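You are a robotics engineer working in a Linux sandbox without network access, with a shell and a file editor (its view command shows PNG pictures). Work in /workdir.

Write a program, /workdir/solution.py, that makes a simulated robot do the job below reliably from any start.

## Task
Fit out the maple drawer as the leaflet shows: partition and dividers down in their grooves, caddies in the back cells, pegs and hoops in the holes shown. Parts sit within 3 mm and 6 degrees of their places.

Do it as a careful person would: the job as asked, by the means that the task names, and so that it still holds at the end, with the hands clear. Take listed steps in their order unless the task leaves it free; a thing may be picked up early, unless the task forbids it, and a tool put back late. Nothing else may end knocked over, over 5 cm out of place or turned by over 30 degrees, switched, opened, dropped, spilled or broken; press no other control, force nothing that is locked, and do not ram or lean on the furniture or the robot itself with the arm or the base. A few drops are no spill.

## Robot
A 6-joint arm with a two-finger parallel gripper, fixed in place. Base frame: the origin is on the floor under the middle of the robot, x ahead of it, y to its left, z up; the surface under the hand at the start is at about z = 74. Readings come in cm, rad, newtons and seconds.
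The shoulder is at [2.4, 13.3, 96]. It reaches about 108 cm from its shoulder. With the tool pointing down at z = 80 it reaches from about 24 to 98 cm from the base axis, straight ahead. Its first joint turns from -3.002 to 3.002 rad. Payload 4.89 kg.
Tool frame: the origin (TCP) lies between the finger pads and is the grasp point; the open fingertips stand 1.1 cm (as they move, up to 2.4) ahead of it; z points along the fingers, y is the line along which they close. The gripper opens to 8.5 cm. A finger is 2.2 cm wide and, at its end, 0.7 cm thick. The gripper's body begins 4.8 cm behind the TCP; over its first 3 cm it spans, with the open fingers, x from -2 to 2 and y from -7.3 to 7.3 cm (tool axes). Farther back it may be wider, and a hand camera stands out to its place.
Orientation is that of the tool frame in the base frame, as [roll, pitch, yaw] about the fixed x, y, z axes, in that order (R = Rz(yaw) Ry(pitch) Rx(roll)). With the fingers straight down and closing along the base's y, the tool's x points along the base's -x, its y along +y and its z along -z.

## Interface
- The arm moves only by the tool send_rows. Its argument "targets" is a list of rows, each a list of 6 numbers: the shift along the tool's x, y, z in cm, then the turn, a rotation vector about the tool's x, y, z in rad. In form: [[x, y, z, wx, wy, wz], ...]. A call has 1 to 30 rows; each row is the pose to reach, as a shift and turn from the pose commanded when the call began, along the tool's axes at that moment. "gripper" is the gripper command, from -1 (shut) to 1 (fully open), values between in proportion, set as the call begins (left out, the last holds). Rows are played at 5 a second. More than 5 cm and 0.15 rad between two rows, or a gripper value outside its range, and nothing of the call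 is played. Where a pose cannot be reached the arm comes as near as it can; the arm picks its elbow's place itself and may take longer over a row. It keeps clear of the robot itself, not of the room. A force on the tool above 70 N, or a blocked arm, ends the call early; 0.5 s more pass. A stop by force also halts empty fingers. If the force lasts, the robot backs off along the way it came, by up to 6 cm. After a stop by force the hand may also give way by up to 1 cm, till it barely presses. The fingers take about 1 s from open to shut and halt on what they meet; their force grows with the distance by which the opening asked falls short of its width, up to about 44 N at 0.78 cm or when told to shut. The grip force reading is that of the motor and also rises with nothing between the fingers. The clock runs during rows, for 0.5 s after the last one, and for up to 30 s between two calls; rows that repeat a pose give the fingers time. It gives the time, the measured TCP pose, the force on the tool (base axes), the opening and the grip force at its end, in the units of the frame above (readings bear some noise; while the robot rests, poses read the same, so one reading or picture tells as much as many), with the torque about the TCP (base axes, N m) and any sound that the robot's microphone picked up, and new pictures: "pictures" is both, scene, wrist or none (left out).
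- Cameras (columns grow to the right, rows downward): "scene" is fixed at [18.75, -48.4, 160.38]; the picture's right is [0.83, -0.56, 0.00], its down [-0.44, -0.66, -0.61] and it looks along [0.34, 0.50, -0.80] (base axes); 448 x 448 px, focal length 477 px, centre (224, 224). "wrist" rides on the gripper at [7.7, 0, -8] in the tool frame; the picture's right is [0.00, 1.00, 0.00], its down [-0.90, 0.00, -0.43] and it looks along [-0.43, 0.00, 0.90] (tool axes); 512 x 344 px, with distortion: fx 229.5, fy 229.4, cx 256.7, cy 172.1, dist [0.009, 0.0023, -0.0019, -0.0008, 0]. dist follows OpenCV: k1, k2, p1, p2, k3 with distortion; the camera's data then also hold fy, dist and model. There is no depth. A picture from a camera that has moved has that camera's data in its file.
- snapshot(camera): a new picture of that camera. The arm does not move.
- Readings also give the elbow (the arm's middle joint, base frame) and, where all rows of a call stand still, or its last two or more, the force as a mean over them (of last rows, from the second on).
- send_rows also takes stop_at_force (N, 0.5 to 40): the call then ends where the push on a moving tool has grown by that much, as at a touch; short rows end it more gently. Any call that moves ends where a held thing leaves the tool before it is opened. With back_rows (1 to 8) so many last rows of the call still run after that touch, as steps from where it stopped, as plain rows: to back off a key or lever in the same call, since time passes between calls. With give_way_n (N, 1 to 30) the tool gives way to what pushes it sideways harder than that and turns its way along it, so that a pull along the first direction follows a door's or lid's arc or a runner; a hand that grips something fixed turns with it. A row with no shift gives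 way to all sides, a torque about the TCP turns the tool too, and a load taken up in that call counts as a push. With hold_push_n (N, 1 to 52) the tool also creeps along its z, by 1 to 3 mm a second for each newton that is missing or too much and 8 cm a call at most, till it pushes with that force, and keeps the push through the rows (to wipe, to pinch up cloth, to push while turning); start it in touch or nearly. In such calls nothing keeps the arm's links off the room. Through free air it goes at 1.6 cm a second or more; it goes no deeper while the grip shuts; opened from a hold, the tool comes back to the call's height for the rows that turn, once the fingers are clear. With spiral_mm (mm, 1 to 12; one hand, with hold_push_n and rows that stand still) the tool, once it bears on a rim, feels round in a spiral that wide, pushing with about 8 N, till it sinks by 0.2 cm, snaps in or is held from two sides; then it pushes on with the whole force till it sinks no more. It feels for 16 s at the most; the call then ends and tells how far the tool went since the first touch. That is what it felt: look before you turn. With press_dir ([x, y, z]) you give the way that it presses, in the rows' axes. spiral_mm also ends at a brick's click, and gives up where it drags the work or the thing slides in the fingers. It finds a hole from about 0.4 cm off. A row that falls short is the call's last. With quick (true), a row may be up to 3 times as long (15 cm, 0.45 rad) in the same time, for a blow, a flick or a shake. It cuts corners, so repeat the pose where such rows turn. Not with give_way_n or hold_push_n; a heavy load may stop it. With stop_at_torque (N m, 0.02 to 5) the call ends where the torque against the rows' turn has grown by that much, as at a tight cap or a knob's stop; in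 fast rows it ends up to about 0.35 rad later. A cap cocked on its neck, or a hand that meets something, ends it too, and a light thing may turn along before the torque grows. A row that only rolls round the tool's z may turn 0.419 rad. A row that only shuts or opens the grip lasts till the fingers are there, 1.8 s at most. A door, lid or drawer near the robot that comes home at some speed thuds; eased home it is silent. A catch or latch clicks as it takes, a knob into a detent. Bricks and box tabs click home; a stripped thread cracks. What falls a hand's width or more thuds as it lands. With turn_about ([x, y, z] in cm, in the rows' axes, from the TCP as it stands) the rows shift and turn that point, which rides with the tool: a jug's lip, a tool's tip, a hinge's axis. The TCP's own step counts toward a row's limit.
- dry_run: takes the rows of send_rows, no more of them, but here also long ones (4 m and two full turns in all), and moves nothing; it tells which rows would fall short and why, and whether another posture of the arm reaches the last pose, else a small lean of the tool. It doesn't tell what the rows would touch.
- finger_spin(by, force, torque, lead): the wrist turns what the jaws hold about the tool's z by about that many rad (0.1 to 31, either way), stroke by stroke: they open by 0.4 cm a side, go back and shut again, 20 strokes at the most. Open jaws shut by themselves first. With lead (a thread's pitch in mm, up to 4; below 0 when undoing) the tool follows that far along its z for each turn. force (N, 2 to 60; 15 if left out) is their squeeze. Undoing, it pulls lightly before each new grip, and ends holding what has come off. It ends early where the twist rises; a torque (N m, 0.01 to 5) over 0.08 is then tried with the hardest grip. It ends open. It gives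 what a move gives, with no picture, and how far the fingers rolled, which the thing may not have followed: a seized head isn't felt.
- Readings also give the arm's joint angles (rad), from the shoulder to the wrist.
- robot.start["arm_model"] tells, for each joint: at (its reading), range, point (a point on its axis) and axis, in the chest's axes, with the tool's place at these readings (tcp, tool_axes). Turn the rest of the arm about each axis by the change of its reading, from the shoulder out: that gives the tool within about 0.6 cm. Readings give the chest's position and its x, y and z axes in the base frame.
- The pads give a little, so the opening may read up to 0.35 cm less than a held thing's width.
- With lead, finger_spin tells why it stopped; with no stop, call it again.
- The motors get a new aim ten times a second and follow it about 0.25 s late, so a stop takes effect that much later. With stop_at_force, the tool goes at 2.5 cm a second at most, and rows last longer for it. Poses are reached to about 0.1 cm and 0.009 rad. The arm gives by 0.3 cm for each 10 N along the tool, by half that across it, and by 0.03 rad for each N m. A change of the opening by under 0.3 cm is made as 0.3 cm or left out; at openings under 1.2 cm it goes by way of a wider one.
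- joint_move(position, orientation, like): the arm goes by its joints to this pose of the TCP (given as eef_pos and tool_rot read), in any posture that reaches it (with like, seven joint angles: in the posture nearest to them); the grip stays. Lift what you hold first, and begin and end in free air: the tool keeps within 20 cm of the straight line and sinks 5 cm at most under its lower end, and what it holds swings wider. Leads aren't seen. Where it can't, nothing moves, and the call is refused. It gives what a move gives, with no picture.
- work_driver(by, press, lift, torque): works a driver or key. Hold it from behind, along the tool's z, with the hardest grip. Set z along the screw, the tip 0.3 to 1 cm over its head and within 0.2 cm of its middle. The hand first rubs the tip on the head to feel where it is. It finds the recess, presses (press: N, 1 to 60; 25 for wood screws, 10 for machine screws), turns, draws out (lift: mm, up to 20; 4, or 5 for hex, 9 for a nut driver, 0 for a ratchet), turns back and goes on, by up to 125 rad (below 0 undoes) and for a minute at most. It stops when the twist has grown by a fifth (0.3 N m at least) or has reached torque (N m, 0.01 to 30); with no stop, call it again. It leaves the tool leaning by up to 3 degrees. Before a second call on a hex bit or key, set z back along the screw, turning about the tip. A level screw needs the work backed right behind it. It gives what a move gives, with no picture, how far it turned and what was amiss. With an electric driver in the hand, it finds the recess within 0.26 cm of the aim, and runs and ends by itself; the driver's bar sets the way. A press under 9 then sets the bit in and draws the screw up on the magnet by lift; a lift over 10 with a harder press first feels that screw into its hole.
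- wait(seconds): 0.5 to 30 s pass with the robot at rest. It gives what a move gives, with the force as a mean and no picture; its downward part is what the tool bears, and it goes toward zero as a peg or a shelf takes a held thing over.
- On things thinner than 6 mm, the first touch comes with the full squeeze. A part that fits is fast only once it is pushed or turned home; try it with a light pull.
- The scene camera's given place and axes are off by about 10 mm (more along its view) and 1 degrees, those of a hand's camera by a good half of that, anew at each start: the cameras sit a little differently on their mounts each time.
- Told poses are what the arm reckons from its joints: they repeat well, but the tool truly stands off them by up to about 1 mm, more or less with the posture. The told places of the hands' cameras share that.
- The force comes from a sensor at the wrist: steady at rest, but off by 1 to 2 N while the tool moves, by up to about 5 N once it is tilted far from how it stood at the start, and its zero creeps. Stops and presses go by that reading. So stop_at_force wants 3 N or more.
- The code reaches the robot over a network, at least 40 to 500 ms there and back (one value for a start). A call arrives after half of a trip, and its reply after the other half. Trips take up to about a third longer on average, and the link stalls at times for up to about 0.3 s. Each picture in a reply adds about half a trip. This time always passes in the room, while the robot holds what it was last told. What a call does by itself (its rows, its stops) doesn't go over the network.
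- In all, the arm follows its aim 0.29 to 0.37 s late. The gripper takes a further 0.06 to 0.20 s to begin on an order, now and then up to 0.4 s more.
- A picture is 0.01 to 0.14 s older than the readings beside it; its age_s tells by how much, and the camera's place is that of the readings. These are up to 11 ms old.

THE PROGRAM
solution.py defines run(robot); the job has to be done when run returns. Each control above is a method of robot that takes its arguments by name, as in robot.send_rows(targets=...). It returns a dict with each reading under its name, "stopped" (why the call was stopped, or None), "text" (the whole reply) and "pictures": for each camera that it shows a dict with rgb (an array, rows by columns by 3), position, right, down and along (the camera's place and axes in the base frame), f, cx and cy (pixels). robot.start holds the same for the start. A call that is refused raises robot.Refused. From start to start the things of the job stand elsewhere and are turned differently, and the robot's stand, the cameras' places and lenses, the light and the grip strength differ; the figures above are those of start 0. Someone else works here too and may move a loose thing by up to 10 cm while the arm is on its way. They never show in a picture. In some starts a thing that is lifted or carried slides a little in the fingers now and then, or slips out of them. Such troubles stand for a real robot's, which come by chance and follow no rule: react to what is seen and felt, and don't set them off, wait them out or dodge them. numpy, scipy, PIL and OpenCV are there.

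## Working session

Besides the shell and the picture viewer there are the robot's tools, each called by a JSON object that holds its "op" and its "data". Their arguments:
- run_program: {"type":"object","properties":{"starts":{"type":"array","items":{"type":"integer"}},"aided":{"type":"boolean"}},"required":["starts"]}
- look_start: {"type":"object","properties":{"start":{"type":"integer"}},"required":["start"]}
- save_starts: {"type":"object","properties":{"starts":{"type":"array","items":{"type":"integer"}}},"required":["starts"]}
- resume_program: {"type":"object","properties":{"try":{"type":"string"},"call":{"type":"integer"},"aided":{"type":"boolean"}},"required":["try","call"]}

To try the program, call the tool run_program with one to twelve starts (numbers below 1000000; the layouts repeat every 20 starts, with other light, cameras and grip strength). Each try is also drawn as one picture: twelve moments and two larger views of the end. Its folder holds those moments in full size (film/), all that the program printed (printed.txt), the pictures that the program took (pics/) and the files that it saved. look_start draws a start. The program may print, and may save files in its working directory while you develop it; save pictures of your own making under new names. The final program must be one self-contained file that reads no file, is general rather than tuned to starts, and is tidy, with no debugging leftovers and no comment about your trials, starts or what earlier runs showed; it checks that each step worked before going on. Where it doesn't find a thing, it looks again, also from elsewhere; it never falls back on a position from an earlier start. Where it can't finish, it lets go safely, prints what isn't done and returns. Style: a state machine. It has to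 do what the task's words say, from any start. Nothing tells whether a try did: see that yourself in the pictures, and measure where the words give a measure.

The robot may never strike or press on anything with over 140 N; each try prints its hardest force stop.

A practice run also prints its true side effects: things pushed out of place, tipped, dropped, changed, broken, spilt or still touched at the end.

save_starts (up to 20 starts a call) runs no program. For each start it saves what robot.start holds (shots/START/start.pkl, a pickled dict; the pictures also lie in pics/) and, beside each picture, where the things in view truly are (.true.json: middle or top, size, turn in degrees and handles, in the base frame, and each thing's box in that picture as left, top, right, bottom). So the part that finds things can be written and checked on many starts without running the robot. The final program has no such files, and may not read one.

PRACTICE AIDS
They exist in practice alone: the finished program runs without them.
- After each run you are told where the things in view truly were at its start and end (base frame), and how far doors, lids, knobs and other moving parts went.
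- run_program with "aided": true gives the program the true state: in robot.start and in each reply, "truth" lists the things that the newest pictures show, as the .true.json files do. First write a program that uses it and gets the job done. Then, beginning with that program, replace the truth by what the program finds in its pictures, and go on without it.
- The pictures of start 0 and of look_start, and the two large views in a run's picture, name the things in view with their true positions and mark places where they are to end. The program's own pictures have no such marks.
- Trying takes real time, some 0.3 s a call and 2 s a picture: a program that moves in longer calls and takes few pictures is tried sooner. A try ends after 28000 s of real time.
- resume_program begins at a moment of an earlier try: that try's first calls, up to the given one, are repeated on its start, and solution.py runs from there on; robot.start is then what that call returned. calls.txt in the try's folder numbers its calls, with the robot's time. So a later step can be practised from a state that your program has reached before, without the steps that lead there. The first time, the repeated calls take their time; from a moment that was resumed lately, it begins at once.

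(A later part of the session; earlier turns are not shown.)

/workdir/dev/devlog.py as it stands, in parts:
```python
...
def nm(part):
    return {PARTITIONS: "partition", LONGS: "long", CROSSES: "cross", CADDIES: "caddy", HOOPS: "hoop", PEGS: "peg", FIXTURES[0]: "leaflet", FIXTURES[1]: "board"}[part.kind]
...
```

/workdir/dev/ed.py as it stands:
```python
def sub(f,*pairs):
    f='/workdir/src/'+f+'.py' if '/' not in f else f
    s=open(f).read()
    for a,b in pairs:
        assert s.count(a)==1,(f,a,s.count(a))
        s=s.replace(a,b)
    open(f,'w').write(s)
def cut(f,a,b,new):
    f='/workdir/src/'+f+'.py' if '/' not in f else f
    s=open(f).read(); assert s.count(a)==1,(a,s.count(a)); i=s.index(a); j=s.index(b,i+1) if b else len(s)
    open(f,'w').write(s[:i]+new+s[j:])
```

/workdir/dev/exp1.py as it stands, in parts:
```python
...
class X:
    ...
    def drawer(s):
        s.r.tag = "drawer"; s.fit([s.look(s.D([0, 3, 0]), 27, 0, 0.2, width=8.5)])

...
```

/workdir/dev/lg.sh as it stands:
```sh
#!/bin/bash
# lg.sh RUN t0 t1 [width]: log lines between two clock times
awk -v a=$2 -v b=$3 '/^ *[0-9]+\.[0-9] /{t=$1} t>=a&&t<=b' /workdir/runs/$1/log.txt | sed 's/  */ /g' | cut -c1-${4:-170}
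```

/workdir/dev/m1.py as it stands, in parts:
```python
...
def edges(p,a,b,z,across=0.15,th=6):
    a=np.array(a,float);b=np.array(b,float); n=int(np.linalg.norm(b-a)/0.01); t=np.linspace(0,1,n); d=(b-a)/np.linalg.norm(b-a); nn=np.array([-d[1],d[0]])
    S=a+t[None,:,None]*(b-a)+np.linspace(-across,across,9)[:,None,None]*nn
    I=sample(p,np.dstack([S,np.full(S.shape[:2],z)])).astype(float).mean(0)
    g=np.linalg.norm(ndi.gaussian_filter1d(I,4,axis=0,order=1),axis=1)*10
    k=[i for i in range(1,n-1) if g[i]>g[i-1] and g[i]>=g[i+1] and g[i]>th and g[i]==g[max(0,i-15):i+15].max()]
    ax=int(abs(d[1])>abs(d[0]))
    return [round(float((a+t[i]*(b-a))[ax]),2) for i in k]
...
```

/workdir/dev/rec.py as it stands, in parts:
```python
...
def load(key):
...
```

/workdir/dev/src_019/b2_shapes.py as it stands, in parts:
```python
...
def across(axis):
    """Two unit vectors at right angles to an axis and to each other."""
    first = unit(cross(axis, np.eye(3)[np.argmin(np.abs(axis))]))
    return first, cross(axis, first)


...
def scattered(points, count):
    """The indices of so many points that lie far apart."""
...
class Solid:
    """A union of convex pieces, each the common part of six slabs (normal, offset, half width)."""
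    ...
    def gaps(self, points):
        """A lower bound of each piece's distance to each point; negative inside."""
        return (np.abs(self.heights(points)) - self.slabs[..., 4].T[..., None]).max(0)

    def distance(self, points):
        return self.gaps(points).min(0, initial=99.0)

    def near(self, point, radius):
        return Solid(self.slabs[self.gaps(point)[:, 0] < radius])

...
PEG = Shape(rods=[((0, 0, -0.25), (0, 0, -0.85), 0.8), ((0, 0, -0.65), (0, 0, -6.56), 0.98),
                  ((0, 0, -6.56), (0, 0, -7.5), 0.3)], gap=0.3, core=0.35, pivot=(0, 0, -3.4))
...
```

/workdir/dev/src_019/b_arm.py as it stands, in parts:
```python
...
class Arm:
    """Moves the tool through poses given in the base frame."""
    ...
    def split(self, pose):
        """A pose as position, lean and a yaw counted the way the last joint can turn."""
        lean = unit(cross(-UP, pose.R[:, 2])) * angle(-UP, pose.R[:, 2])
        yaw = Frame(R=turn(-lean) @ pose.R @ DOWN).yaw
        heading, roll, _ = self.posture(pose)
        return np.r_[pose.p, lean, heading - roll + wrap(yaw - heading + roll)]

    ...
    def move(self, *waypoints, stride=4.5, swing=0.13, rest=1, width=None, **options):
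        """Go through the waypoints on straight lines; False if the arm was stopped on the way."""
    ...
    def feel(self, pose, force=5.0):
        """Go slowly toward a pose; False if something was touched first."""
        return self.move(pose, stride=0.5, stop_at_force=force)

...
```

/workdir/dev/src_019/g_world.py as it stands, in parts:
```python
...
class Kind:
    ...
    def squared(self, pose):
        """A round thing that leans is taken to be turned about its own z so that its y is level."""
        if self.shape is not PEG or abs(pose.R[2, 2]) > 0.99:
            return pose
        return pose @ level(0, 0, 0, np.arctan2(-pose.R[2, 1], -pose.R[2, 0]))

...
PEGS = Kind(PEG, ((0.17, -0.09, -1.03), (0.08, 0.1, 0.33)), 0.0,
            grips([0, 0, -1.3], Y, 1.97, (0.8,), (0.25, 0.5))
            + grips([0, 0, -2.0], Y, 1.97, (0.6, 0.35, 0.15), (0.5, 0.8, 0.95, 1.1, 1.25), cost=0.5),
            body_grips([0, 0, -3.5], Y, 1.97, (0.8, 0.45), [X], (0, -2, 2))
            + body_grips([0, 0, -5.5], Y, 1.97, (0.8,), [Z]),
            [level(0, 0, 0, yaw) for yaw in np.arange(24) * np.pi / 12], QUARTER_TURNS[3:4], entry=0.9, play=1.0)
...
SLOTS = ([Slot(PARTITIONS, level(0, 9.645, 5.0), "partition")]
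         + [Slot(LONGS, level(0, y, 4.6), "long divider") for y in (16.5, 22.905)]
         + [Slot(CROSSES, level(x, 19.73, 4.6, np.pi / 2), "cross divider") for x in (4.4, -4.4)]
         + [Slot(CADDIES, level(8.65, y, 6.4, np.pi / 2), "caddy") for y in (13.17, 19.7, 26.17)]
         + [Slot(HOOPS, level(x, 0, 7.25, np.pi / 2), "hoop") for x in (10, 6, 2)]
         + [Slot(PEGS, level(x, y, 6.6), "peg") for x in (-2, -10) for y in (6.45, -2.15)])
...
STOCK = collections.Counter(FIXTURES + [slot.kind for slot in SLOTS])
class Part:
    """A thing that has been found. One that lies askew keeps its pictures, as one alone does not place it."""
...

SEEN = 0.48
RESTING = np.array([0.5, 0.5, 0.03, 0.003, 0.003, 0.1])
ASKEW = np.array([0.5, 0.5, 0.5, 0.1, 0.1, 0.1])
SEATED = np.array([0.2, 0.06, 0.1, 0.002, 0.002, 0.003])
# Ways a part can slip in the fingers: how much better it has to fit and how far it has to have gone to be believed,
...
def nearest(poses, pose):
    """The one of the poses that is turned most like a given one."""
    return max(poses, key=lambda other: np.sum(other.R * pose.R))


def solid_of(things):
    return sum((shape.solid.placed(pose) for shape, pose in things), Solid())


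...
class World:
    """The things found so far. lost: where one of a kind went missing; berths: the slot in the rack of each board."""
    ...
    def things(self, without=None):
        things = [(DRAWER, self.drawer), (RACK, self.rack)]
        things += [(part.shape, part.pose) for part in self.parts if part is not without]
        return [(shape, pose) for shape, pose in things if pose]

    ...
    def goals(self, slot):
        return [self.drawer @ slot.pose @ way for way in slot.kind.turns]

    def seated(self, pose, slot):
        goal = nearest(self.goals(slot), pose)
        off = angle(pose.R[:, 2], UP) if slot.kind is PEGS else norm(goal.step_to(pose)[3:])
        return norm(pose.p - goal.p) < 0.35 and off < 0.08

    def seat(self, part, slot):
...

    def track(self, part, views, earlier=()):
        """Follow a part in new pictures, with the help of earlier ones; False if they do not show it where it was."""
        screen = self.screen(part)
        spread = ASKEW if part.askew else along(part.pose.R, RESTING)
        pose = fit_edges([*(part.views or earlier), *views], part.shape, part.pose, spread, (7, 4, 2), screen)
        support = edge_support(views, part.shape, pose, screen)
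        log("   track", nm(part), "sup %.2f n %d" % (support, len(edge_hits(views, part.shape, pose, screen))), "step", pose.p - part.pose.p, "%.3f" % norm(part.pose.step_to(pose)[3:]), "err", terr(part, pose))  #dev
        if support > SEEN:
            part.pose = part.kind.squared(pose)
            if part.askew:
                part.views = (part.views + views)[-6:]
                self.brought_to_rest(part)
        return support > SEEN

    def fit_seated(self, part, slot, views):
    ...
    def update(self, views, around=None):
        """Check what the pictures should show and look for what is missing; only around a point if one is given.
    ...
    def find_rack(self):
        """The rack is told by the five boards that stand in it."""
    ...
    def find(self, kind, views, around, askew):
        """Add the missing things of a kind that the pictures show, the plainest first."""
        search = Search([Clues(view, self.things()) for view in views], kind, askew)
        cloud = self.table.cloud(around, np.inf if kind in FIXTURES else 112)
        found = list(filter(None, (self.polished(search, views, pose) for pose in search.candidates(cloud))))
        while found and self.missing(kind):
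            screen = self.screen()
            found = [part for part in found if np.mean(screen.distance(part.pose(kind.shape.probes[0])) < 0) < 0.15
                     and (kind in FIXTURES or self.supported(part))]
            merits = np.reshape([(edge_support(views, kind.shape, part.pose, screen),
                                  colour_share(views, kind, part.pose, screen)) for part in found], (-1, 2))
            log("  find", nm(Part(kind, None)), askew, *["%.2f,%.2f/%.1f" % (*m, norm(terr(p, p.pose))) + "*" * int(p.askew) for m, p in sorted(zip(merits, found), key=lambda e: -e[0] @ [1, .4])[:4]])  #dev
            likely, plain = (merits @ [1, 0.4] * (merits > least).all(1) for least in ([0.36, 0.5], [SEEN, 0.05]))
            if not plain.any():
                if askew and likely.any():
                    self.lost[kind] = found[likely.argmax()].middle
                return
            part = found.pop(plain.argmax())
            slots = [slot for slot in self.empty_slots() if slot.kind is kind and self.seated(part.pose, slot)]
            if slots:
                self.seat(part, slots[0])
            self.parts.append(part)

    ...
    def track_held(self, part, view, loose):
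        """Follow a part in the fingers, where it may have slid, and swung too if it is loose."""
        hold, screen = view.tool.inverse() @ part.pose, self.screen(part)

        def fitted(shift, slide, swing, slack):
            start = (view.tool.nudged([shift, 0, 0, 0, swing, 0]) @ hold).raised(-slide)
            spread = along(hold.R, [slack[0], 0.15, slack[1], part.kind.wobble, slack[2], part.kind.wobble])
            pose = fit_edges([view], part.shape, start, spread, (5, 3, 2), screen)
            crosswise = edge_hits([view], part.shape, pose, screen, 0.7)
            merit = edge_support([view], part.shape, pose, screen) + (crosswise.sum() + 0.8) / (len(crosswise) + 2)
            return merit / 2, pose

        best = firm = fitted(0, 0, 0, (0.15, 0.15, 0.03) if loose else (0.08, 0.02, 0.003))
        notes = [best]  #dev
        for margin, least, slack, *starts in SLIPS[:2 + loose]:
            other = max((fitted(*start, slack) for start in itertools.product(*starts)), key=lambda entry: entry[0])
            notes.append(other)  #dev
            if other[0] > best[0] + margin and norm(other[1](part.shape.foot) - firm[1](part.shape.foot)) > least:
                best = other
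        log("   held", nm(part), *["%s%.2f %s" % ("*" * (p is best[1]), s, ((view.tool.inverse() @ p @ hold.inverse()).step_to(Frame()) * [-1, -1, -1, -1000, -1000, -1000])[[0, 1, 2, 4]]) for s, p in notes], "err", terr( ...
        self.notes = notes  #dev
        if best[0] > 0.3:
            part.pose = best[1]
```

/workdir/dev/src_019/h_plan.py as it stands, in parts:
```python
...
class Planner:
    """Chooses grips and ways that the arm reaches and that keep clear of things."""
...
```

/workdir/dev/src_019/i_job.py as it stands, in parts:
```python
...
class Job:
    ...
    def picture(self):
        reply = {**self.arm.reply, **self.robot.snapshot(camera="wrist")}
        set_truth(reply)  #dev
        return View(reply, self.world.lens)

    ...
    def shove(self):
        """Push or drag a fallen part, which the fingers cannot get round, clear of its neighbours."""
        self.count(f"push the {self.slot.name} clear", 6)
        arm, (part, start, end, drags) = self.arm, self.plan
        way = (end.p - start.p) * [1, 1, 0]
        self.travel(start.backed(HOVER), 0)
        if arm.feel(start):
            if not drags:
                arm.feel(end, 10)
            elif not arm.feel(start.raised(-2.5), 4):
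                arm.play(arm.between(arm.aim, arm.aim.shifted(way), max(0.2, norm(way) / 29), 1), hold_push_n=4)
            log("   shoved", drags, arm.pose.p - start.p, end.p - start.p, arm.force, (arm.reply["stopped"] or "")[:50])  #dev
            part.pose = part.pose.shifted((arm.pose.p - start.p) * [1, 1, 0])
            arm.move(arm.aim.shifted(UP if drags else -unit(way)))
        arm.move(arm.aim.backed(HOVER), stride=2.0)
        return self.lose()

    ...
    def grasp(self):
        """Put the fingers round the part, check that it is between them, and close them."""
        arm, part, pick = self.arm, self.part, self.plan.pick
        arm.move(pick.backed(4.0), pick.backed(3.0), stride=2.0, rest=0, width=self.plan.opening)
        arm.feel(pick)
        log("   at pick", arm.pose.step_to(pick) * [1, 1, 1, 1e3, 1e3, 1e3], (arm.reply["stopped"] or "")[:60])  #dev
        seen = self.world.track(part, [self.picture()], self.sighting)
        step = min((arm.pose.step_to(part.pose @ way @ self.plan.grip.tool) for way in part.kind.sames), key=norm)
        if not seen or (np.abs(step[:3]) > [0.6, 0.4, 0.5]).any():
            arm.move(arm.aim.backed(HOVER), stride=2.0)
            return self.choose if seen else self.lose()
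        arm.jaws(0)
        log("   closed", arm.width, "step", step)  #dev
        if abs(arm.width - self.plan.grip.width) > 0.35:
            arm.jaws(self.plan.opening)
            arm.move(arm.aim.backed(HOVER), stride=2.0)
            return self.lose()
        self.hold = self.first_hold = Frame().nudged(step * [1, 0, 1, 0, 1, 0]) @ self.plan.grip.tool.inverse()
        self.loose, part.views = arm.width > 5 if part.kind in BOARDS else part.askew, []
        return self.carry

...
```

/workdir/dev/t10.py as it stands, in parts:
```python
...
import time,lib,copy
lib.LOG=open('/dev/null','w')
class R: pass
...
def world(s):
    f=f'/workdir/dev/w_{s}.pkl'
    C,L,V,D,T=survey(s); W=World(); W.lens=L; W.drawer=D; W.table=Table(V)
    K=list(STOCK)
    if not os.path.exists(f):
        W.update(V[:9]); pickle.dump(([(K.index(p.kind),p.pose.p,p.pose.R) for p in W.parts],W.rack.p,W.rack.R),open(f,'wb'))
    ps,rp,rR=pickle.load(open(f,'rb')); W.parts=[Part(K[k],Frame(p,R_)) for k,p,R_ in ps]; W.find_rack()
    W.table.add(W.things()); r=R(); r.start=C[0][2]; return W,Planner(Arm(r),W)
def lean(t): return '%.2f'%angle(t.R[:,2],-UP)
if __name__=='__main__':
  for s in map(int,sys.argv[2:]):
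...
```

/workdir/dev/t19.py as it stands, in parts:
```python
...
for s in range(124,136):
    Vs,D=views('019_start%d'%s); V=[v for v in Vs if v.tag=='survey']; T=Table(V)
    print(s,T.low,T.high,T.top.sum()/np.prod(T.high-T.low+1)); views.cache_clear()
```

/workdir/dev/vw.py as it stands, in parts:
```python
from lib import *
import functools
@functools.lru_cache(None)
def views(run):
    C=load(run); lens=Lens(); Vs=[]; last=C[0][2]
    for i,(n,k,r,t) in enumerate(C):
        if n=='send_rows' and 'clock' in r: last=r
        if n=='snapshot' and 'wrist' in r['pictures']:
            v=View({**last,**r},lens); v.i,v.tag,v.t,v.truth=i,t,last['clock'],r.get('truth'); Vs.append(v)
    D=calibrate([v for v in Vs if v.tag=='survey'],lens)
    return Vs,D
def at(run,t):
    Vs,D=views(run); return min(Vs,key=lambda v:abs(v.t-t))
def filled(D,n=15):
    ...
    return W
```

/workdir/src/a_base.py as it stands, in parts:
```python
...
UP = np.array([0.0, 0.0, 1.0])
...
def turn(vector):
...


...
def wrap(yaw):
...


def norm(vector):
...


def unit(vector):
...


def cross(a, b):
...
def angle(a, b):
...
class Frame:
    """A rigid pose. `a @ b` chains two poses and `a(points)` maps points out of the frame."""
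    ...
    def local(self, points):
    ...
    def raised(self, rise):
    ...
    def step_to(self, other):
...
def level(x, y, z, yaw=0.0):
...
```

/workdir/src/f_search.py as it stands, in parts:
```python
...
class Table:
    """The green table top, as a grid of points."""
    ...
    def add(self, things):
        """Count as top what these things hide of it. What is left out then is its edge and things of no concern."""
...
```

View /workdir/dev/t.png

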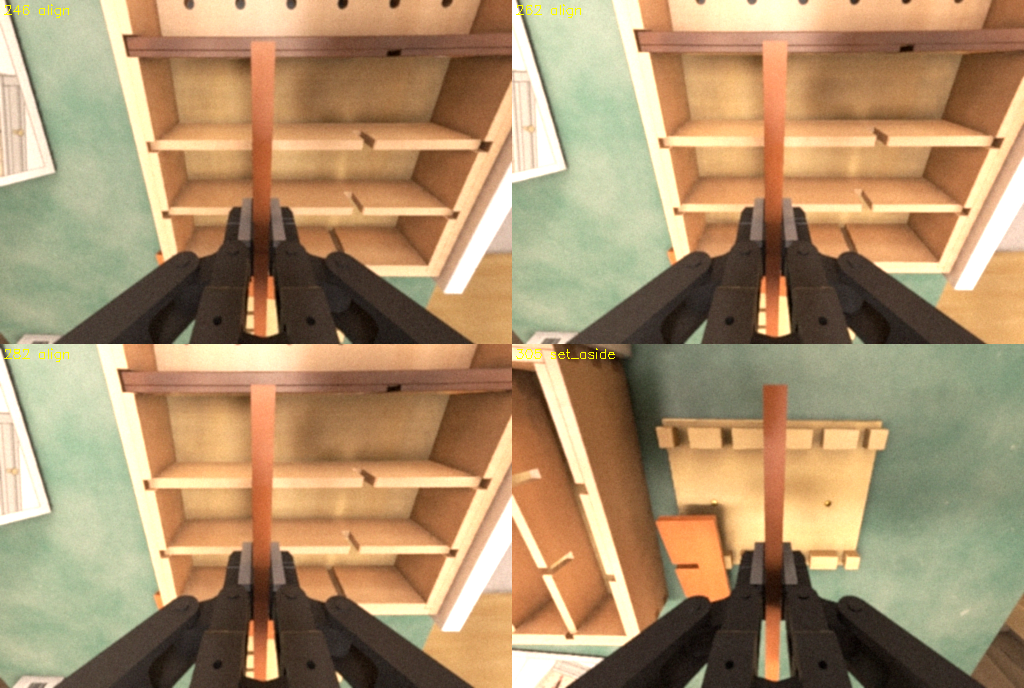

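```bash
cd /workdir; dev/lg.sh 019_start129 535 720 175 | grep -v "drawer edges\|sits\|     or\| or sup"; for s in 124:250:285 126:210:240 131:272:300; do IFS=: read a b c <<< $s; echo == $a; dev/lg.sh 019_start$a $b $c 150 | grep -v "drawer edges\|sits\|     or\| or sup"; done
```

```text
 560.8 set_aside peg [ 49.08 -26.99 81.09] w 1.95
 held peg *0.65 [ 0. -0.03 0.01 0.37] 0.54 [ 0.07 -0.04 0. -0.17] 0.65 [-0.05 -0.04 0.12 -0.1 ] err [0. 0. 0.]
 held peg *0.71 [-0.05 0.01 0.01 0.38] 0.60 [-0.09 0.01 0.02 1.06] 0.71 [-0.09 0.01 0.07 -0.15] err [0. 0. 0.]
 aside 0.01 [-1. -0. 0.] [ 0.6 -1.9 0.9] stopped in row 8: the force on the tool changed by
 track peg sup 0.72 n 256 step [-0.07 0.03 0.08] 0.010 err [0. 0. 0.]
 589.8 choose peg [ 61.46 -45.39 98.94] w 2.9
 chose direct [ 1. 0. 0. 1. 43.59] [ 56.95 -44.94 74.99] [-1. 0. 0.] True err [0. 0. 0.]
 589.8 approach peg [ 61.46 -45.39 98.94] w 2.9
 plan cost 8.37 grip [-1.58 0. -0.47] lean 0.77 open 3.9699999999999998 roll -2.13
 track peg sup 0.83 n 95 step [ 0.04 -0.04 0. ] 0.001 err [0. 0. 0.]
 603.6 grasp peg [ 51.36 -50.47 81.23] w 3.93
 at pick [ 0. -0.05 0. 3.98 -0.3 -2.69] 
 track peg sup 0.41 n 49 step [ 0.02 0.02 -0.01] 0.001 err [0. 0. 0.]
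 LOSE [ 51.42 -50.56 81.23] None None
 611.3 search peg [ 51.42 -50.56 81.23] w 3.93
 track board sup 0.84 n 412 step [ 0.03 -0.01 0.06] 0.003 err [0. 0. 0.]
 find peg False 0.73,0.67/0.0
 629.1 choose peg [ 61.4 -45.33 98.91] w 3.93
 chose direct [ 1. 0. 0. 1. 43.46] [ 56.92 -44.92 74.99] [-1. -0. 0.] True err [0. 0. 0.]
 629.1 approach peg [ 61.4 -45.33 98.91] w 3.93
 plan cost 8.38 grip [ 1.58 0. -0.47] lean 0.77 open 3.9699999999999998 roll -2.13
 track peg sup 0.83 n 95 step [ 0.06 -0.08 -0.01] 0.001 err [0. 0. 0.]
 643.8 grasp peg [ 51.31 -50.48 81.26] w 3.93
 at pick [-0.01 -0.04 -0.02 -4.79 -0.15 -1.23] 
 track peg sup 0.42 n 49 step [ 0.03 0.02 -0.01] 0.001 err [0. 0. 0.]
 LOSE [ 51.31 -50.55 81.2 ] None None
 651.7 search peg [ 51.31 -50.55 81.2 ] w 3.93
 track board sup 0.80 n 412 step [-0.02 -0.03 0.04] 0.002 err [0. 0. 0.]
 find peg False 0.73,0.70/0.0
 669.5 choose peg [ 61.39 -45.37 98.93] w 3.93
 chose direct [ 1. 0. 0. 1. 43.46] [ 56.92 -44.93 74.98] [-1. -0. 0.] True err [0. 0. 0.]
 669.5 approach peg [ 61.39 -45.37 98.93] w 3.93
 plan cost 8.39 grip [-1.58 0. -0.47] lean 0.77 open 3.9699999999999998 roll -2.13
 track peg sup 0.81 n 95 step [ 0.09 -0.06 -0. ] 0.001 err [0. 0. 0.]
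 684.2 grasp peg [ 51.31 -50.52 81.25] w 3.93
 at pick [-0.05 0.02 0.02 -3.85 -2.08 -0.26] 
 track peg sup 0.54 n 49 step [ 0.02 0.02 -0.01] 0.001 err [0. 0. 0.]
 closed 1.95 step [-0.06 0.03 0.05 -0. -0. 0. ]
 692.0 carry peg [ 54.57 -47.45 76.55] w 1.95
 699.4 align peg [53.69 -3.21 91.12] w 1.95
 held peg *0.74 [-0.02 -0.05 -0.01 -0.01] 0.73 [-0.16 -0.03 0.11 0.36] 0.74 [-0.33 -0.04 0.35 -0.11] err [0. 0. 0.]
 off [-0.01 0.01 -6.58] [-0.15 0.61 -2.06]
 held peg *0.69 [-0. 0.07 -0. -0.19] 0.68 [-0.14 0.05 0.11 0.37] 0.69 [-0.29 0.05 0.35 -0.17] err [0. 0. 0.]
 off [-0.02 -0.04 -0.03] [-0.09 0.8 -2.06]
 702.6 insert peg [53.69 -3.22 84.57] w 1.95
 down 0.96 [0.02 0. ] [1.8 0. 0. ] [0.0, 0.32, 0.11] stopped in row 4: the force on the tool changed by
 searched 0.10 [-0.07 -0.21] [2.02 0.03 6.19] [-0.04, 0.38, 0.2] stopped in row 10: it sank and bears again, or is held from two sides;
 down 0.10 [-0.06 -0.19] [2.4 0.4 0.5] [0.02, 0.32, 0.11] stopped in row 3: the force on the tool changed by
 716.7 centre peg [53.61 -3.44 82.54] w 1.95
 716.7 release peg [53.61 -3.44 82.54] w 1.95
== 124
 252.4 choose caddy [82.12 8.18 90.44] w 2.16
 chose direct [ 1. 0. 0. 1. 58.39] [ 60.86 -39.49 77.69] [0. 0. 1.] True err [0. 0. 0.]
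 252.4 approach caddy [82.12 8.18 90.44] w 2.16
 plan cost 0.25 grip [0. 0. 0.38] lean 0.00 open 3.2 roll -1.74
 track caddy sup 0.65 n 323 step [ 0.02 0.01 -0. ] 0.002 err [0. 0. 0.]
 257.2 grasp caddy [ 60.79 -39.53 88.3 ] w 3.17
 at pick [ 0.06 -0.05 -0.03 0.47 -0.27 -4.01] 
 track caddy sup 0.02 n 276 step [-0. 0. -0.] 0.001 err [0. 0. 0.]
 LOSE [ 60.91 -39.45 88.3 ] None None
 262.9 search caddy [ 60.91 -39.45 88.3 ] w 3.17
 track board sup 0.78 n 388 step [-0. -0.04 0.01] 0.002 err [0. 0. 0.]
 track caddy sup 0.69 n 881 step [ 0.07 -0.03 -0.03] 0.016 err [0. 0. 0.]
 track hoop sup 0.70 n 353 step [ 0.03 -0.04 0. ] 0.006 err [0. 0. 0.]
 track hoop sup 0.73 n 387 step [ 0.03 -0.02 -0. ] 0.002 err [0. 0. 0.]
 track peg sup 0.83 n 353 step [ 0.03 -0. 0. ] 0.001 err [0. 0. 0.]
 track peg sup 0.85 n 352 step [ 0.02 -0. -0. ] 0.001 err [0. 0. 0.]
 track peg sup 0.62 n 270 step [ 0.03 -0.01 0.01] 0.000 err [0. 0. 0.]
 find caddy False 0.64,0.86/0.0
 280.1 choose caddy [ 65.31 -39.38 99.64] w 3.17
 chose direct [ 1. 0. 0. 1. 62.14] [ 82.94 -47.2 77.66] [-0. -0. 1.] True err [0. 0. 0.]
 280.1 approach caddy [ 65.31 -39.38 99.64] w 3.17
 plan cost 1.40 grip [-0.38 0. 0.33] lean 0.30 open 3.2 roll 1.29
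 track caddy sup 0.68 n 324 step [ 0.02 -0.02 -0. ] 0.007 err [0. 0. 0.]
== 126
 210.8 choose cross divider [56.96 17.87 88.3 ] w 1.8
 chose direct [ 1. 0. 0. 1. 39.12] [ 44.89 -17.23 77.67] [0. 0. 1.] True err [0. 0. 0.]
 210.8 approach caddy [56.96 17.87 88.3 ] w 1.8
 plan cost 0.35 grip [0. 0. 0.38] lean 0.00 open 3.2 roll -2.50
 track caddy sup 0.69 n 314 step [ 0.01 0.03 -0. ] 0.003 err [0. 0. 0.]
 214.8 grasp caddy [ 44.86 -17.24 88.25] w 3.2
 at pick [-0.01 -0.01 -0.01 1.97 -0. -4.86] 
 track caddy sup 0.03 n 269 step [ 0. -0. -0.] 0.001 err [0. 0. 0.]
 LOSE [ 44.89 -17.18 88.28] None None
 220.5 search caddy [ 44.89 -17.18 88.28] w 3.2
 track board sup 0.72 n 376 step [ 0.02 0. -0. ] 0.001 err [0. 0. 0.]
 track caddy sup 0.68 n 1041 step [ 0.02 -0.01 -0.01] 0.005 err [0. 0. 0.]
 track caddy sup 0.62 n 1396 step [-0.01 -0.02 -0.01] 0.004 err [0. 0. 0.]
 track hoop sup 0.66 n 716 step [ 0.02 0.02 -0.01] 0.001 err [0. 0. 0.]
 track peg sup 0.84 n 371 step [ 0.01 -0.02 -0.01] 0.001 err [0. 0. 0.]
 find caddy False 0.64,0.70/0.0 0.37,0.67/0.0
 find peg False
 find peg False
 236.9 choose caddy [ 49.31 -16.73 99.64] w 3.2
 chose direct [ 1. 0. 0. 1. 40.32] [ 46.34 -19.87 77.67] [-0. 0. 1.] True err [0. 0. 0.]
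 236.9 approach caddy [ 49.31 -16.73 99.64] w 3.2
 plan cost 0.43 grip [0. 0. 0.38] lean 0.00 open 3.2 roll 0.61
 track caddy sup 0.74 n 317 step [ 0.04 -0.06 0. ] 0.003 err [0. 0. 0.]
== 131
 272.6 choose caddy [71.43 7.81 90.51] w 2.16
 chose direct [ 1. 0. 0. 1. 50.77] [ 47.97 -30.45 77.67] [0. 0. 1.] True err [0. 0. 0.]
 272.6 approach caddy [71.43 7.81 90.51] w 2.16
 plan cost 0.29 grip [0. 0. 0.38] lean 0.00 open 3.2 roll -2.18
 track caddy sup 0.67 n 326 step [0.02 0.04 0. ] 0.015 err [0. 0. 0.]
 277.1 grasp caddy [ 47.95 -30.47 88.3 ] w 3.16
 at pick [ 0.01 0.03 -0.02 4.37 0.08 -2.14] 
 track caddy sup 0.02 n 267 step [-0. -0. 0.] 0.001 err [0. 0. 0.]
 LOSE [ 48.02 -30.38 88.25] None None
 282.9 search caddy [ 48.02 -30.38 88.25] w 3.16
 track board sup 0.82 n 422 step [-0. 0.05 0.02] 0.002 err [0. 0. 0.]
 track caddy sup 0.68 n 1315 step [0.03 0.06 0.03] 0.001 err [0. 0. 0.]
 track hoop sup 0.64 n 619 step [-0. 0.04 0.01] 0.003 err [0. 0. 0.]
 track peg sup 0.84 n 361 step [0.03 0.09 0. ] 0.001 err [0. 0. 0.]
 track peg sup 0.85 n 189 step [ 0.04 0.08 -0. ] 0.000 err [0. 0. 0.]
 find caddy False 0.70,0.82/0.0 0.34,0.61/0.0
 299.5 choose caddy [ 52.48 -30.67 99.55] w 3.16
 chose direct [ 1. 0. 0. 1. 41.27] [ 51.24 -21.27 77.7 ] [ 0. -0. 1.] True err [0. 0. 0.]
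 299.5 approach caddy [ 52.48 -30.67 99.55] w 3.16
 plan cost 0.43 grip [0. 0. 0.38] lean 0.00 open 3.2 roll 1.12
 track caddy sup 0.71 n 324 step [ 0.01 -0.02 -0. ] 0.002 err [0. 0. 0.]
```

```bash
cd /workdir; grep -H "^  find" runs/01[3-9]_*/log.txt | python3 -c "
import sys,re
for l in sys.stdin:
    f,r=l.split(':',1); w=r.split()
    c=[tuple(map(float,re.split('[,/]',x.rstrip('*')))) for x in w[3:]]
    c=[x for x in c if x[0]>0.5 and x[1]<=0.05]
    if c: print(f.split('/')[1],w[1],w[2],c[:2], 'top',w[3])
" | head -60; dev/lg.sh 019_start135 440 760 175 | grep -v "drawer edges\|sits\|     or\| or sup\| track"
```

```text
013_start62 partition True [(0.64, -0.08, 42.3), (0.54, -0.05, 49.1)] top 0.60,0.67/13.3*
013_start67 caddy False [(0.61, -0.95, 27.1)] top 0.44,-0.38/30.4
013_start67 caddy False [(0.89, 0.0, 28.4), (0.53, -1.0, 26.1)] top 0.89,0.00/28.4
013_start68 cross True [(0.64, -0.3, 5.4)] top 0.64,-0.30/5.4*
013_start71 caddy False [(0.53, -0.37, 1.3)] top 0.53,-0.37/1.3*
013_start71 caddy False [(0.53, -0.37, 1.3)] top 0.53,-0.37/1.3*
014_start73 cross False [(0.55, 0.03, 6.2)] top 0.81,0.40/0.1
014_start73 caddy True [(0.51, -0.09, 25.4)] top 0.51,-0.09/25.4*
019_start127 caddy True [(0.65, -0.17, 0.0), (0.66, -0.26, 0.0)] top 0.65,-0.17/0.0*
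019_start127 caddy True [(0.72, -0.12, 0.0)] top 0.72,-0.12/0.0*
019_start127 caddy True [(0.67, -0.07, 0.0), (0.67, -0.06, 0.0)] top 0.67,-0.07/0.0*
019_start127 caddy True [(0.71, -0.16, 0.0)] top 0.71,-0.16/0.0*
019_start127 caddy True [(0.68, 0.05, 0.0), (0.55, -0.1, 0.0)] top 0.68,0.05/0.0*
019_start127 caddy True [(0.7, -0.13, 0.0), (0.58, -0.18, 0.0)] top 0.70,-0.13/0.0*
019_start127 caddy True [(0.68, 0.03, 0.0), (0.68, -0.04, 0.0)] top 0.68,0.03/0.0*
019_start127 caddy True [(0.7, -0.15, 0.0)] top 0.70,-0.15/0.0*
019_start127 caddy True [(0.68, -0.06, 0.0), (0.56, -0.12, 0.0)] top 0.68,-0.06/0.0*
 443.1 carry peg [82.12 -5.8 81.76] w 2.01
 448.1 align peg [61.73 7.8 94.63] w 2.01
 held peg *0.62 [ 0.01 -0.05 0. -0.23] 0.64 [ 0.06 -0.05 -0.01 -0.48] 0.64 [-0.07 -0.06 0.14 0.04] err [0. 0. 0.]
 off [ 0.06 0.07 -9.43] [-0.27 -0.79 -2.55]
 452.2 carry peg [61.75 7.89 85.25] w 0.0
 LOSE [61.75 7.89 85.25] stopped in row 3: the held thing left the tool; the commanded pose is now the measured one None
 452.2 search peg [61.75 7.89 85.25] w 0.0
 find peg False 0.80,0.76/0.0*
 466.9 choose peg [69.27 7.92 98.91] w 0.0
 chose direct [0. 0. 0. 0. 3.51] [61.77 7.87 79.31] [-0. 0. -1.] False err [0. 0. 0.]
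 chose detour [0. 0. 1. 0. 3.51] [61.77 7.87 79.31] [-0. 0. -1.] False err [0. 0. 0.]
 chose shove [0. 0. 2. 0. 3.51] [61.77 7.87 79.31] [-0. 0. -1.] True err [0. 0. 0.]
 466.9 shove peg [69.27 7.92 98.91] w 0.0
 shoved False [ 0.58 -1.81 0.26] [ 2. -6.92 0. ] [-0.9 0.7 3.9] stopped in row 7: the force on the tool changed by
 LOSE [60.69 11.46 87.07] None None
 513.5 search peg [60.69 11.46 87.07] w 0.0
 find peg False 0.82,0.75/0.0*
 533.8 choose peg [ 65.72 8.94 101.17] w 0.0
 chose direct [0. 0. 0. 0. 3.46] [61.79 7.84 79.36] [-0. -0. -1.] False err [0. 0. 0.]
 chose detour [0. 0. 1. 0. 3.46] [61.79 7.84 79.36] [-0. -0. -1.] False err [0. 0. 0.]
 chose shove [0. 0. 2. 0. 3.46] [61.79 7.84 79.36] [-0. -0. -1.] True err [0. 0. 0.]
 533.8 shove peg [ 65.72 8.94 101.17] w 0.0
 shoved False [ 0.34 -1.53 -0.07] [ 1.29 -7.08 0. ] [ 0.8 -0.9 -2.1] stopped in row 5: the force on the tool passed its
 LOSE [61.02 11.92 87.09] None None
 579.7 search peg [61.02 11.92 87.09] w 0.0
 find peg False 0.66,0.79/0.0
 600.1 choose peg [ 65.48 9.14 101.36] w 0.0
 chose direct [ 1. 0. 0. 1. 13.2] [64.58 -2.4 75. ] [-1. -0. -0.] False err [0. 0. 0.]
 chose direct [ 1. 0. 0. 1. 36.6] [ 66.7 -27.55 74.97] [-1. 0. 0.] True err [0. 0. 0.]
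 600.1 approach peg [ 65.48 9.14 101.36] w 0.0
 plan cost 8.06 grip [ 1.79 0. -0.72] lean 0.62 open 3.9699999999999998 roll -2.02
 617.8 grasp peg [ 63.23 -33.59 82. ] w 4.0
 at pick [-0.02 -0.03 -0.01 -2. 4.82 -1.45] 
 closed 1.95 step [-0.03 -0.01 0.01 0. 0.01 0. ]
 626.8 carry peg [ 65.02 -30.63 76.53] w 1.95
 636.5 align peg [61.04 6.43 93.65] w 1.95
 held peg *0.82 [-0.01 -0.03 -0.01 -0.35] 0.66 [ 0.13 -0.04 -0.13 -0.74] 0.61 [-0.43 -0.01 0.5 -0.19] err [0. 0. 0.]
 off [ 0.01 0. -9.17] [-1.58 3.52 -3.16]
 held peg *0.83 [-0.01 0.04 -0.02 -0.65] 0.74 [ 0.11 0.05 -0.15 -0.87] 0.72 [-0.21 0.07 0.2 -0.48] err [0. 0. 0.]
 off [-0.01 -0.11 -0.04] [-0.99 3.23 -3.74]
 640.6 insert peg [61.06 6.46 84.51] w 1.95
 down 0.11 [-0.03 0.03] [-2.3 -1.3 3.6] [-0.14, -0.18, -0.24] stopped in row 6: the force on the tool changed by
 644.2 centre peg [61.01 6.37 82.48] w 1.95
 644.2 release peg [61.01 6.37 82.48] w 1.95
 648.3 choose peg [58.64 1.53 87.73] w 2.94
 chose direct [ 1. 0. 0. 1. 22.9] [64.58 -2.4 75. ] [-1. -0. -0.] False err [0. 0. 0.]
 chose direct [ 1. 0. 0. 1. 44.8] [ 49.47 -28.51 77.62] [ 0. -0. 1.] True err [0. 0. 0.]
 648.3 approach peg [58.64 1.53 87.73] w 2.94
 plan cost 1.36 grip [0. 0. 0.25] lean 0.00 open 3.9699999999999998 roll 0.77
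 656.1 grasp peg [ 49.5 -28.51 88.19] w 3.97
 at pick [-0.01 0.01 -0.02 2.11 -2.29 0.89] 
 closed 2.01 step [-0. 0.03 -0.03 0. -0. 0. ]
 663.3 carry peg [ 49.44 -28.49 81.75] w 2.01
 669.0 align peg [53.15 15.88 92.72] w 2.01
 held peg *0.74 [-0. -0.01 0. -0.63] 0.75 [-0.04 -0.01 0.01 0.06] 0.75 [-0.14 -0.01 0.21 0.59] err [0. 0. 0.]
 off [ 0.05 -0.02 -7.58] [-3.51 -1.5 1.42]
 held peg *0.60 [-0.01 0.04 0. -0.31] 0.66 [ 0.05 0.04 -0.01 -0.52] 0.65 [-0.12 0.04 0.15 0.28] err [0. 0. 0.]
 off [0.03 0. 0.02] [-1.55 -1.05 -0.08]
 672.9 insert peg [53.21 15.83 85.13] w 2.01
 down -0.01 [0.01 0.01] [-0.4 0.4 1. ] [-0.02, -0.03, -0.01] stopped in row 6: the force on the tool changed by
 676.4 centre peg [53.25 15.83 83.04] w 2.01
 676.4 release peg [53.25 15.83 83.04] w 2.01
 680.3 choose peg [53.32 15.79 90.53] w 2.94
 chose direct [ 1. 0. 0. 1. 16.47] [64.58 -2.4 75. ] [-1. -0. -0.] False err [0. 0. 0.]
 chose detour [ 1. 0. 1. 1. 16.47] [64.58 -2.4 75. ] [-1. -0. -0.] False err [0. 0. 0.]
 chose shove [ 1. 0. 2. 1. 16.47] [64.58 -2.4 75. ] [-1. -0. -0.] True err [0. 0. 0.]
 680.3 shove peg [53.32 15.79 90.53] w 2.94
 shoved False [-10.69 -0.36 -0. ] [-10.69 -0.35 0. ] [0. 0.5 0.6] 
 LOSE [60.59 -4.9 83.39] None None
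 728.5 search peg [60.59 -4.9 83.39] w 0.0
 find peg False 0.59,0.77/0.0
 748.0 choose peg [55.59 -6.81 98.97] w 0.0
 chose direct [ 1. 0. 0. 1. 12.92] [55.25 -2.83 74.98] [-1. 0. 0.] False err [0. 0. 0.]
 chose detour [ 1. 0. 1. 1. 12.92] [55.25 -2.83 74.98] [-1. 0. 0.] False err [0. 0. 0.]
 chose shove [ 1. 0. 2. 1. 12.92] [55.25 -2.83 74.98] [-1. 0. 0.] False err [0. 0. 0.]
 748.0 search peg [55.59 -6.81 98.97] w 0.0
```

```bash
cd /workdir/dev; cat > e2.py <<'EOF'
from ed import *
sub('g_world',
("""        goal = nearest(self.goals(slot), pose)
        off = angle(pose.R[:, 2], UP) if slot.kind is PEGS else norm(goal.step_to(pose)[3:])
        return norm(pose.p - goal.p) < 0.35 and off < 0.08
""","""        \"\"\"Whether a pose is that of a slot. A peg is told by its middle, as its two ends look much alike.\"\"\"
        goal = nearest(self.goals(slot), pose)
        if slot.kind is PEGS:
            return norm(pose(PEG.middle) - goal(PEG.middle)) < 0.55 and abs(pose.R[2, 2]) > 0.996
        return norm(pose.p - goal.p) < 0.35 and norm(goal.step_to(pose)[3:]) < 0.08
"""),
("def track(self, part, views, earlier=()):","def track(self, part, views, earlier=(), least=SEEN):"),
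("""        if support > SEEN:
            part.pose = part.kind.squared(pose)""","""        if support > least:
            part.pose = part.kind.squared(pose)"""),
("        return support > SEEN\n","        return support > least\n"),
("""            likely, plain = (merits @ [1, 0.4] * (merits > least).all(1) for least in ([0.36, 0.5], [SEEN, 0.05]))
""","""            likely, plain = (merits @ [1, 0.4] * (merits[:, None] > least).all(2).any(1) for least in (LIKELY, PLAIN))
"""),
("SEEN = 0.48\n","""SEEN = 0.48
# The least edge support and colour share, either pair, for a thing to be worth another look, and to count as found.
LIKELY, PLAIN = [(0.36, 0.5), (0.55, -0.3)], [(SEEN, 0.05), (0.66, -0.25)]
"""),
("(0.08, 0.02, 0.003))\n        notes","(0.02, 0.02, 0.003))\n        notes"),
)
sub('i_job',("self.world.track(part, [self.picture()], self.sighting)","self.world.track(part, [self.picture()], self.sighting, 0.3)"),
("                arm.feel(end, 10)\n","                arm.move(end, stride=0.25, stop_at_force=8)\n"))
EOF
python e2.py; cat sv.py; cat > w.py <<'EOF'
from vw import *
import pickle,lib,time
class R: pass
def wrld(run):
    f=f'/workdir/dev/cache/{run}.pkl'; K=list(STOCK); os.makedirs('/workdir/dev/cache',exist_ok=True)
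    if not os.path.exists(f):
        Vs,D=views(run); V=[v for v in Vs if v.tag=='survey']; W=World(); W.lens=V[0].lens; W.drawer=D; W.table=Table(V); W.update(V[:9])
        st=dict(load(run)[0][2]); st.pop('pictures',None)
        pickle.dump(([(K.index(p.kind),p.pose.p,p.pose.R) for p in W.parts],D.p,D.R,W.table.__dict__,st,W.lens.__dict__),open(f,'wb')); views.cache_clear()
    ps,p,R_,tb,st,ln=pickle.load(open(f,'rb')); W=World(); W.drawer=Frame(p,R_); W.table=Table.__new__(Table); W.table.__dict__=tb; W.lens.__dict__=ln
    W.parts=[Part(K[k],Frame(p,R_)) for k,p,R_ in ps]; W.find_rack(); W.table.add(W.things()); r=R(); r.start=st
    return W,Planner(Arm(r),W)
RUNS={s%20:'019_start%d'%s for s in range(124,136)}
def fill(W,n):
    for slot in SLOTS[:n]:
        if slot in [p.slot for p in W.parts if p.slot is slot]: continue
        part=min([p for p in W.parts if p.kind is slot.kind and not p.slot],key=lambda p:norm(p.middle-W.drawer.p)); part.pose=W.goals(slot)[0]; part.slot=slot
def top(W,extra=(),name='/workdir/dev/t.png',sc=6):
    im=np.full((145*sc,110*sc,3),255,np.uint8); P=lambda p:(int((p[0]-20)*sc),int((80-p[1])*sc))
    for q in W.table.points[W.table.top]: cv2.circle(im,P(q),sc//2,(220,245,220),-1)
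    for k,(sh,po) in enumerate(W.things()+list(extra)):
        for q in po(sh.skin): cv2.circle(im,P(q),1,(0,0,255) if k>=len(W.things()) else (int(np.clip((q[2]-74)*25,0,255)),0,0),-1)
    for x in range(20,130,10): cv2.putText(im,str(x),(P((x,0))[0],12),0,.4,(0,0,0))
    for y in range(-60,80,10): cv2.putText(im,str(y),(0,P((0,y))[1]),0,.4,(0,0,0))
    if name: cv2.imwrite(name,im)
    return im
if __name__=='__main__':
    lib.LOG=open('/dev/null','w')
    for run in sys.argv[1:]:
        t=time.time(); W,P=wrld(run); print(run,len(W.parts),W.drawer.p,'%.2f'%W.drawer.yaw,'%.0f'%(time.time()-t),flush=True)
EOF
for r in ../runs/0*; do ls $r/calls* 2>/dev/null | grep -q "pks\|pkl" && echo -n "$(basename $r) "; done; echo
(python w.py 019_start12{4,5,6,7,8,9} > o1.txt 2>&1 & python w.py 019_start13{0,1,2,3,4,5} > o2.txt 2>&1; wait); cat o1.txt o2.txt
```

```text
from lib import *
import pickle
def survey(s):
    C=load(f'start{s}'); L=Lens(); V=[View(c[2],L) for c in C if c[3] in('survey','calib') and c[2].get('pictures')]
    f=f'/workdir/dev/cal_s{s}.pkl'
    if not os.path.exists(f):
        D=calibrate(V,L); pickle.dump((L.mount,L.maple,D.p,D.R),open(f,'wb'))
    L.mount,L.maple,p,R=pickle.load(open(f,'rb')); D=Frame(p,R)
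    T={}
    for c in C:
        for t in c[2].get('truth',[]): T[(t['name'],tuple(t['centre']))]=t
    return C,L,V,D,list(T.values())
def fixtures(T,D):
    P=np.array([t for t in T if 'partition' in t['name']][0]['centre'])
    F=[('drawer',DRAWER,D),('rack',RACK,level(P[0],P[1]+8.4,74)),('board',HOOP_BOARD,level(P[0]+5.75,P[1]-60.1,74))]
    for t in T:
        if 'leaflet' in t['name']: F.append(('leaflet',LEAFLET,level(*t['centre'][:2],74,np.radians(t['yaw']+90))@level(-7.6,0,0)))
        elif tshape(t): F.append((t['name'],tshape(t),tpose(t)))
    return F
009_start40 009_start41 009_start42 009_start43 009_start44 009_start45 009_start46 009_start47 009_start48 009_start49 011_start61 013_start66 015_start77 015_start80 015_start83 016_start3 017_start2 018_start121 018_start122 019_start124 019_start125 019_start126 019_start127 019_start128 019_start129 019_start130 019_start131 019_start132 019_start133 019_start134 019_start135 
019_start124 17 [73.47 -5.01 76.22] -0.00 34
019_start125 17 [67.13 10.28 76.22] -0.03 28
019_start126 17 [61.16 -0.62 76.22] -0.01 27
019_start127 17 [63.52 -0.06 76.22] -0.00 29
019_start128 17 [70.4  15.07 76.22] -3.13 29
019_start129 17 [62.36 -0.41 76.22] -0.01 29
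019_start130 17 [58.52 -0.01 76.22] 0.00 30
019_start131 17 [62.61 -5.33 76.22] -0.01 30
019_start132 17 [61.78 10.61 76.22] 0.02 27
019_start133 17 [66.26 -0.04 76.22] -0.04 29
019_start134 17 [63.74  4.72 76.22] 0.04 29
019_start135 17 [63.61 10.1  76.22] 0.07 30
```

```bash
cd /workdir/dev; cat > e2.py <<'EOF'
from ed import *
sub('g_world',
("""            likely, plain = (merits @ [1, 0.4] * (merits[:, None] > least).all(2).any(1) for least in (LIKELY, PLAIN))
""","""            likely, plain = (merits @ [1, 0.4] * (merits[:, None] > least[:1 + askew]).all(2).any(1)
                             for least in (LIKELY, PLAIN))
"""),
("# The least edge support and colour share, either pair, for a thing to be worth another look, and to count as found.\n",
"# The least edge support and colour share for a thing to be worth another look, and to count as found.\n# The second pair is for fallen things, whose faces may be lit differently.\n"))
EOF
python e2.py
cat > sim.py <<'EOF'
from w import *
def points_of(shape):
    P=[shape.skin,shape.edges[0]]
    for line,axis,r in shape.rods:
        a,b=across(axis); P+=[line+r*(a*np.cos(t)+b*np.sin(t)) for t in np.arange(8)*np.pi/4]
    P=np.concatenate(P); return P[scattered(P,min(len(P),500))]
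PTS={}
def fall(W,part,pose,v=(0,0,0),w=(0,0,0),mu=0.5,T=1.2):
    sh=part.shape
    if sh not in PTS:
        c=sh.middle+sh.size*np.random.default_rng(0).uniform(-.5,.5,(40000,3)); c=c[sh.solid.distance(c)<0]; com=c.mean(0); d=c-com
        PTS[sh]=(points_of(sh)-com,com,np.eye(3)*(d**2).sum(1).mean()-d.T@d/len(d))
    P,com,I=PTS[sh]; Ii=np.linalg.inv(I); x=pose(com); Rm=pose.R.copy(); v=np.array(v,float); w=np.array(w,float)
    S=solid_of(W.things(part)); S=S+Solid([[[0,0,1,64,10]]*6]); dt=4e-4; still=0
    for it in range(int(T/dt)):
        r=P@Rm.T
        if it%10==0:
            N=S.near(x,norm(sh.size)/2+2); g=N.gaps(r+x); lim=0.15+10*dt*(norm(v)+8*norm(w))
            pi,qi=np.nonzero(g<lim); sl=N.slabs[pi].astype(float)
        F=np.array([0,0,-981.]); M=np.zeros(3)
        if len(pi):
            rr=r[qi]; h=np.einsum('nij,nj->ni',sl[...,:3],rr+x)-sl[...,3]; e=np.abs(h)-sl[...,4]; k=e.argmax(1); a=np.arange(len(k)); d=-e[a,k]; m=d>0
            if m.any():
                n=(sl[a,k,:3]*np.sign(h[a,k])[:,None])[m]; rr=rr[m]; d=d[m]; u=v+np.cross(w,rr); un=(u*n).sum(1); ut=u-un[:,None]*n
                fn=np.maximum(3e5*d-350*un,0)/max(1,len(d)/2); s=norm(ut)
                f=fn[:,None]*n-ut*np.minimum(mu*fn/(s+1e-6),600/len(d))[:,None]
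                F+=f.sum(0); M=np.cross(rr,f).sum(0); w*=1-3*dt
        v+=F*dt; w+=Rm@Ii@Rm.T@(M-np.cross(w,Rm@I@Rm.T@w))*dt; x=x+v*dt; Rm=turn(w*dt)@Rm
        still=still+1 if norm(v)+5*norm(w)<2.5 else 0
        if still>150: break
    return Frame(x-Rm@com,Rm)
def sample_drop(W,P,part,slot,rng):
    """A rest pose after slipping somewhere on the way."""
    goal=nearest(W.goals(slot),part.pose); home=part.pose; u=rng.uniform()
    f=0 if u<0.25 else 1 if u>0.9 else rng.uniform(); end=goal.raised(part.kind.entry+2.5)
    top_=max(end.p[2],83.5+part.shape.size[2]); z=rng.uniform(home.p[2]+1,top_) if f==0 else rng.uniform(end.p[2]-1.3,top_) if f==1 else top_
    yaw=home.yaw+f*wrap(goal.yaw-home.yaw); p=home.p*(1-f)+goal.p*f
    pose=level(p[0]+rng.normal()*.15,p[1]+rng.normal()*.15,z,yaw)@Frame(R=turn(rng.normal(size=3)*.04))
    v=unit((goal.p-home.p)*[1,1,0])*rng.uniform(5,22)*(0<f<1)
    return fall(W,part,pose,v,rng.normal(size=3)*1.0,mu=rng.uniform(.35,.8))
if __name__=='__main__':
    lib.LOG=open('/dev/null','w'); rng=np.random.default_rng(int(sys.argv[1])); out=[]
    for run in sys.argv[2:]:
        for n in (5,6,7,8,9,10,11,12,13,14):
            W,P=wrld(run); fill(W,n); slot=SLOTS[n]; t=time.time()
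            part=min([p for p in W.parts if p.kind is slot.kind and not p.slot],key=lambda p:norm(p.middle-W.drawer.p))
            for k in range(2):
                q=sample_drop(W,P,part,slot,rng); out.append((run,n,q.p,q.R))
                print(run,n,nm(part),W.drawer.local(q(part.shape.middle)),q.R[2],'%.1f'%(time.time()-t),flush=True)
    pickle.dump(out,open('cache/drops%s.pkl'%sys.argv[1],'wb'))
EOF
export OMP_NUM_THREADS=1 OPENBLAS_NUM_THREADS=1
(python w.py 009_start40 009_start41 009_start42 009_start43 > o1.txt 2>&1 &  python sim.py 0 019_start135 > o2.txt 2>&1; wait); cat o1.txt o2.txt
```

```text
Traceback (most recent call last):
  File "/workdir/dev/w.py", line 30, in <module>
    t=time.time(); W,P=wrld(run); print(run,len(W.parts),W.drawer.p,'%.2f'%W.drawer.yaw,'%.0f'%(time.time()-t),flush=True)
                       ~~~~^^^^^
  File "/workdir/dev/w.py", line 7, in wrld
    Vs,D=views(run); V=[v for v in Vs if v.tag=='survey']; W=World(); W.lens=V[0].lens; W.drawer=D; W.table=Table(V); W.update(V[:9])
                                                                             ~^^^
IndexError: list index out of range
019_start135 5 caddy [-10.12 -16.05   0.41] [ 1.  0. -0.] 0.1
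019_start135 5 caddy [-18.1  -20.89   1.45] [-0.  0.  1.] 0.2
019_start135 6 caddy [21.77  3.11  0.41] [-1.  0. -0.] 0.1
019_start135 6 caddy [ 8.16 21.22  6.25] [-0.72 -0.65  0.23] 0.3
019_start135 7 caddy [  1.14 -43.87   1.45] [-0.  0.  1.] 0.1
019_start135 7 caddy [  3.81 -30.49  10.34] [-0.34  0.23  0.91] 0.2
019_start135 8 hoop [5.55 1.47 0.74] [ 0.  1. -0.] 0.2
019_start135 8 hoop [5.45 1.75 0.74] [ 0.  1. -0.] 0.3
019_start135 9 hoop [ 1.86 -3.6   3.01] [-0.39 -0.92 -0.09] 0.2
019_start135 9 hoop [  5.93 -17.77  -0.27] [-0.12  0.98  0.13] 0.4
019_start135 10 hoop [-2.43 -0.76  0.74] [ 0.  1. -0.] 0.1
019_start135 10 hoop [-0.54 -1.34  0.74] [ 0.  1. -0.] 0.2
019_start135 11 peg [ 7.21 -2.19  0.98] [ 0.33 -0.95 -0.  ] 0.3
019_start135 11 peg [ 18.34 -21.44  -1.25] [-0.87 -0.49 -0.  ] 0.7
019_start135 12 peg [2.86 0.07 0.98] [-1.   -0.04 -0.  ] 0.3
019_start135 12 peg [-8.84 -3.71  0.98] [-0.29  0.96 -0.  ] 0.5
019_start135 13 peg [-14.27 -38.02  -1.24] [ 0.26  0.97 -0.  ] 0.3
019_start135 13 peg [  2.66 -40.23  -1.25] [ 0.99 -0.13 -0.  ] 0.6
019_start135 14 peg [-8.42 -0.19  0.98] [-0.96  0.29 -0.  ] 0.1
019_start135 14 peg [-14.85 -13.89  -1.25] [-0.89 -0.46 -0.  ] 0.4
```

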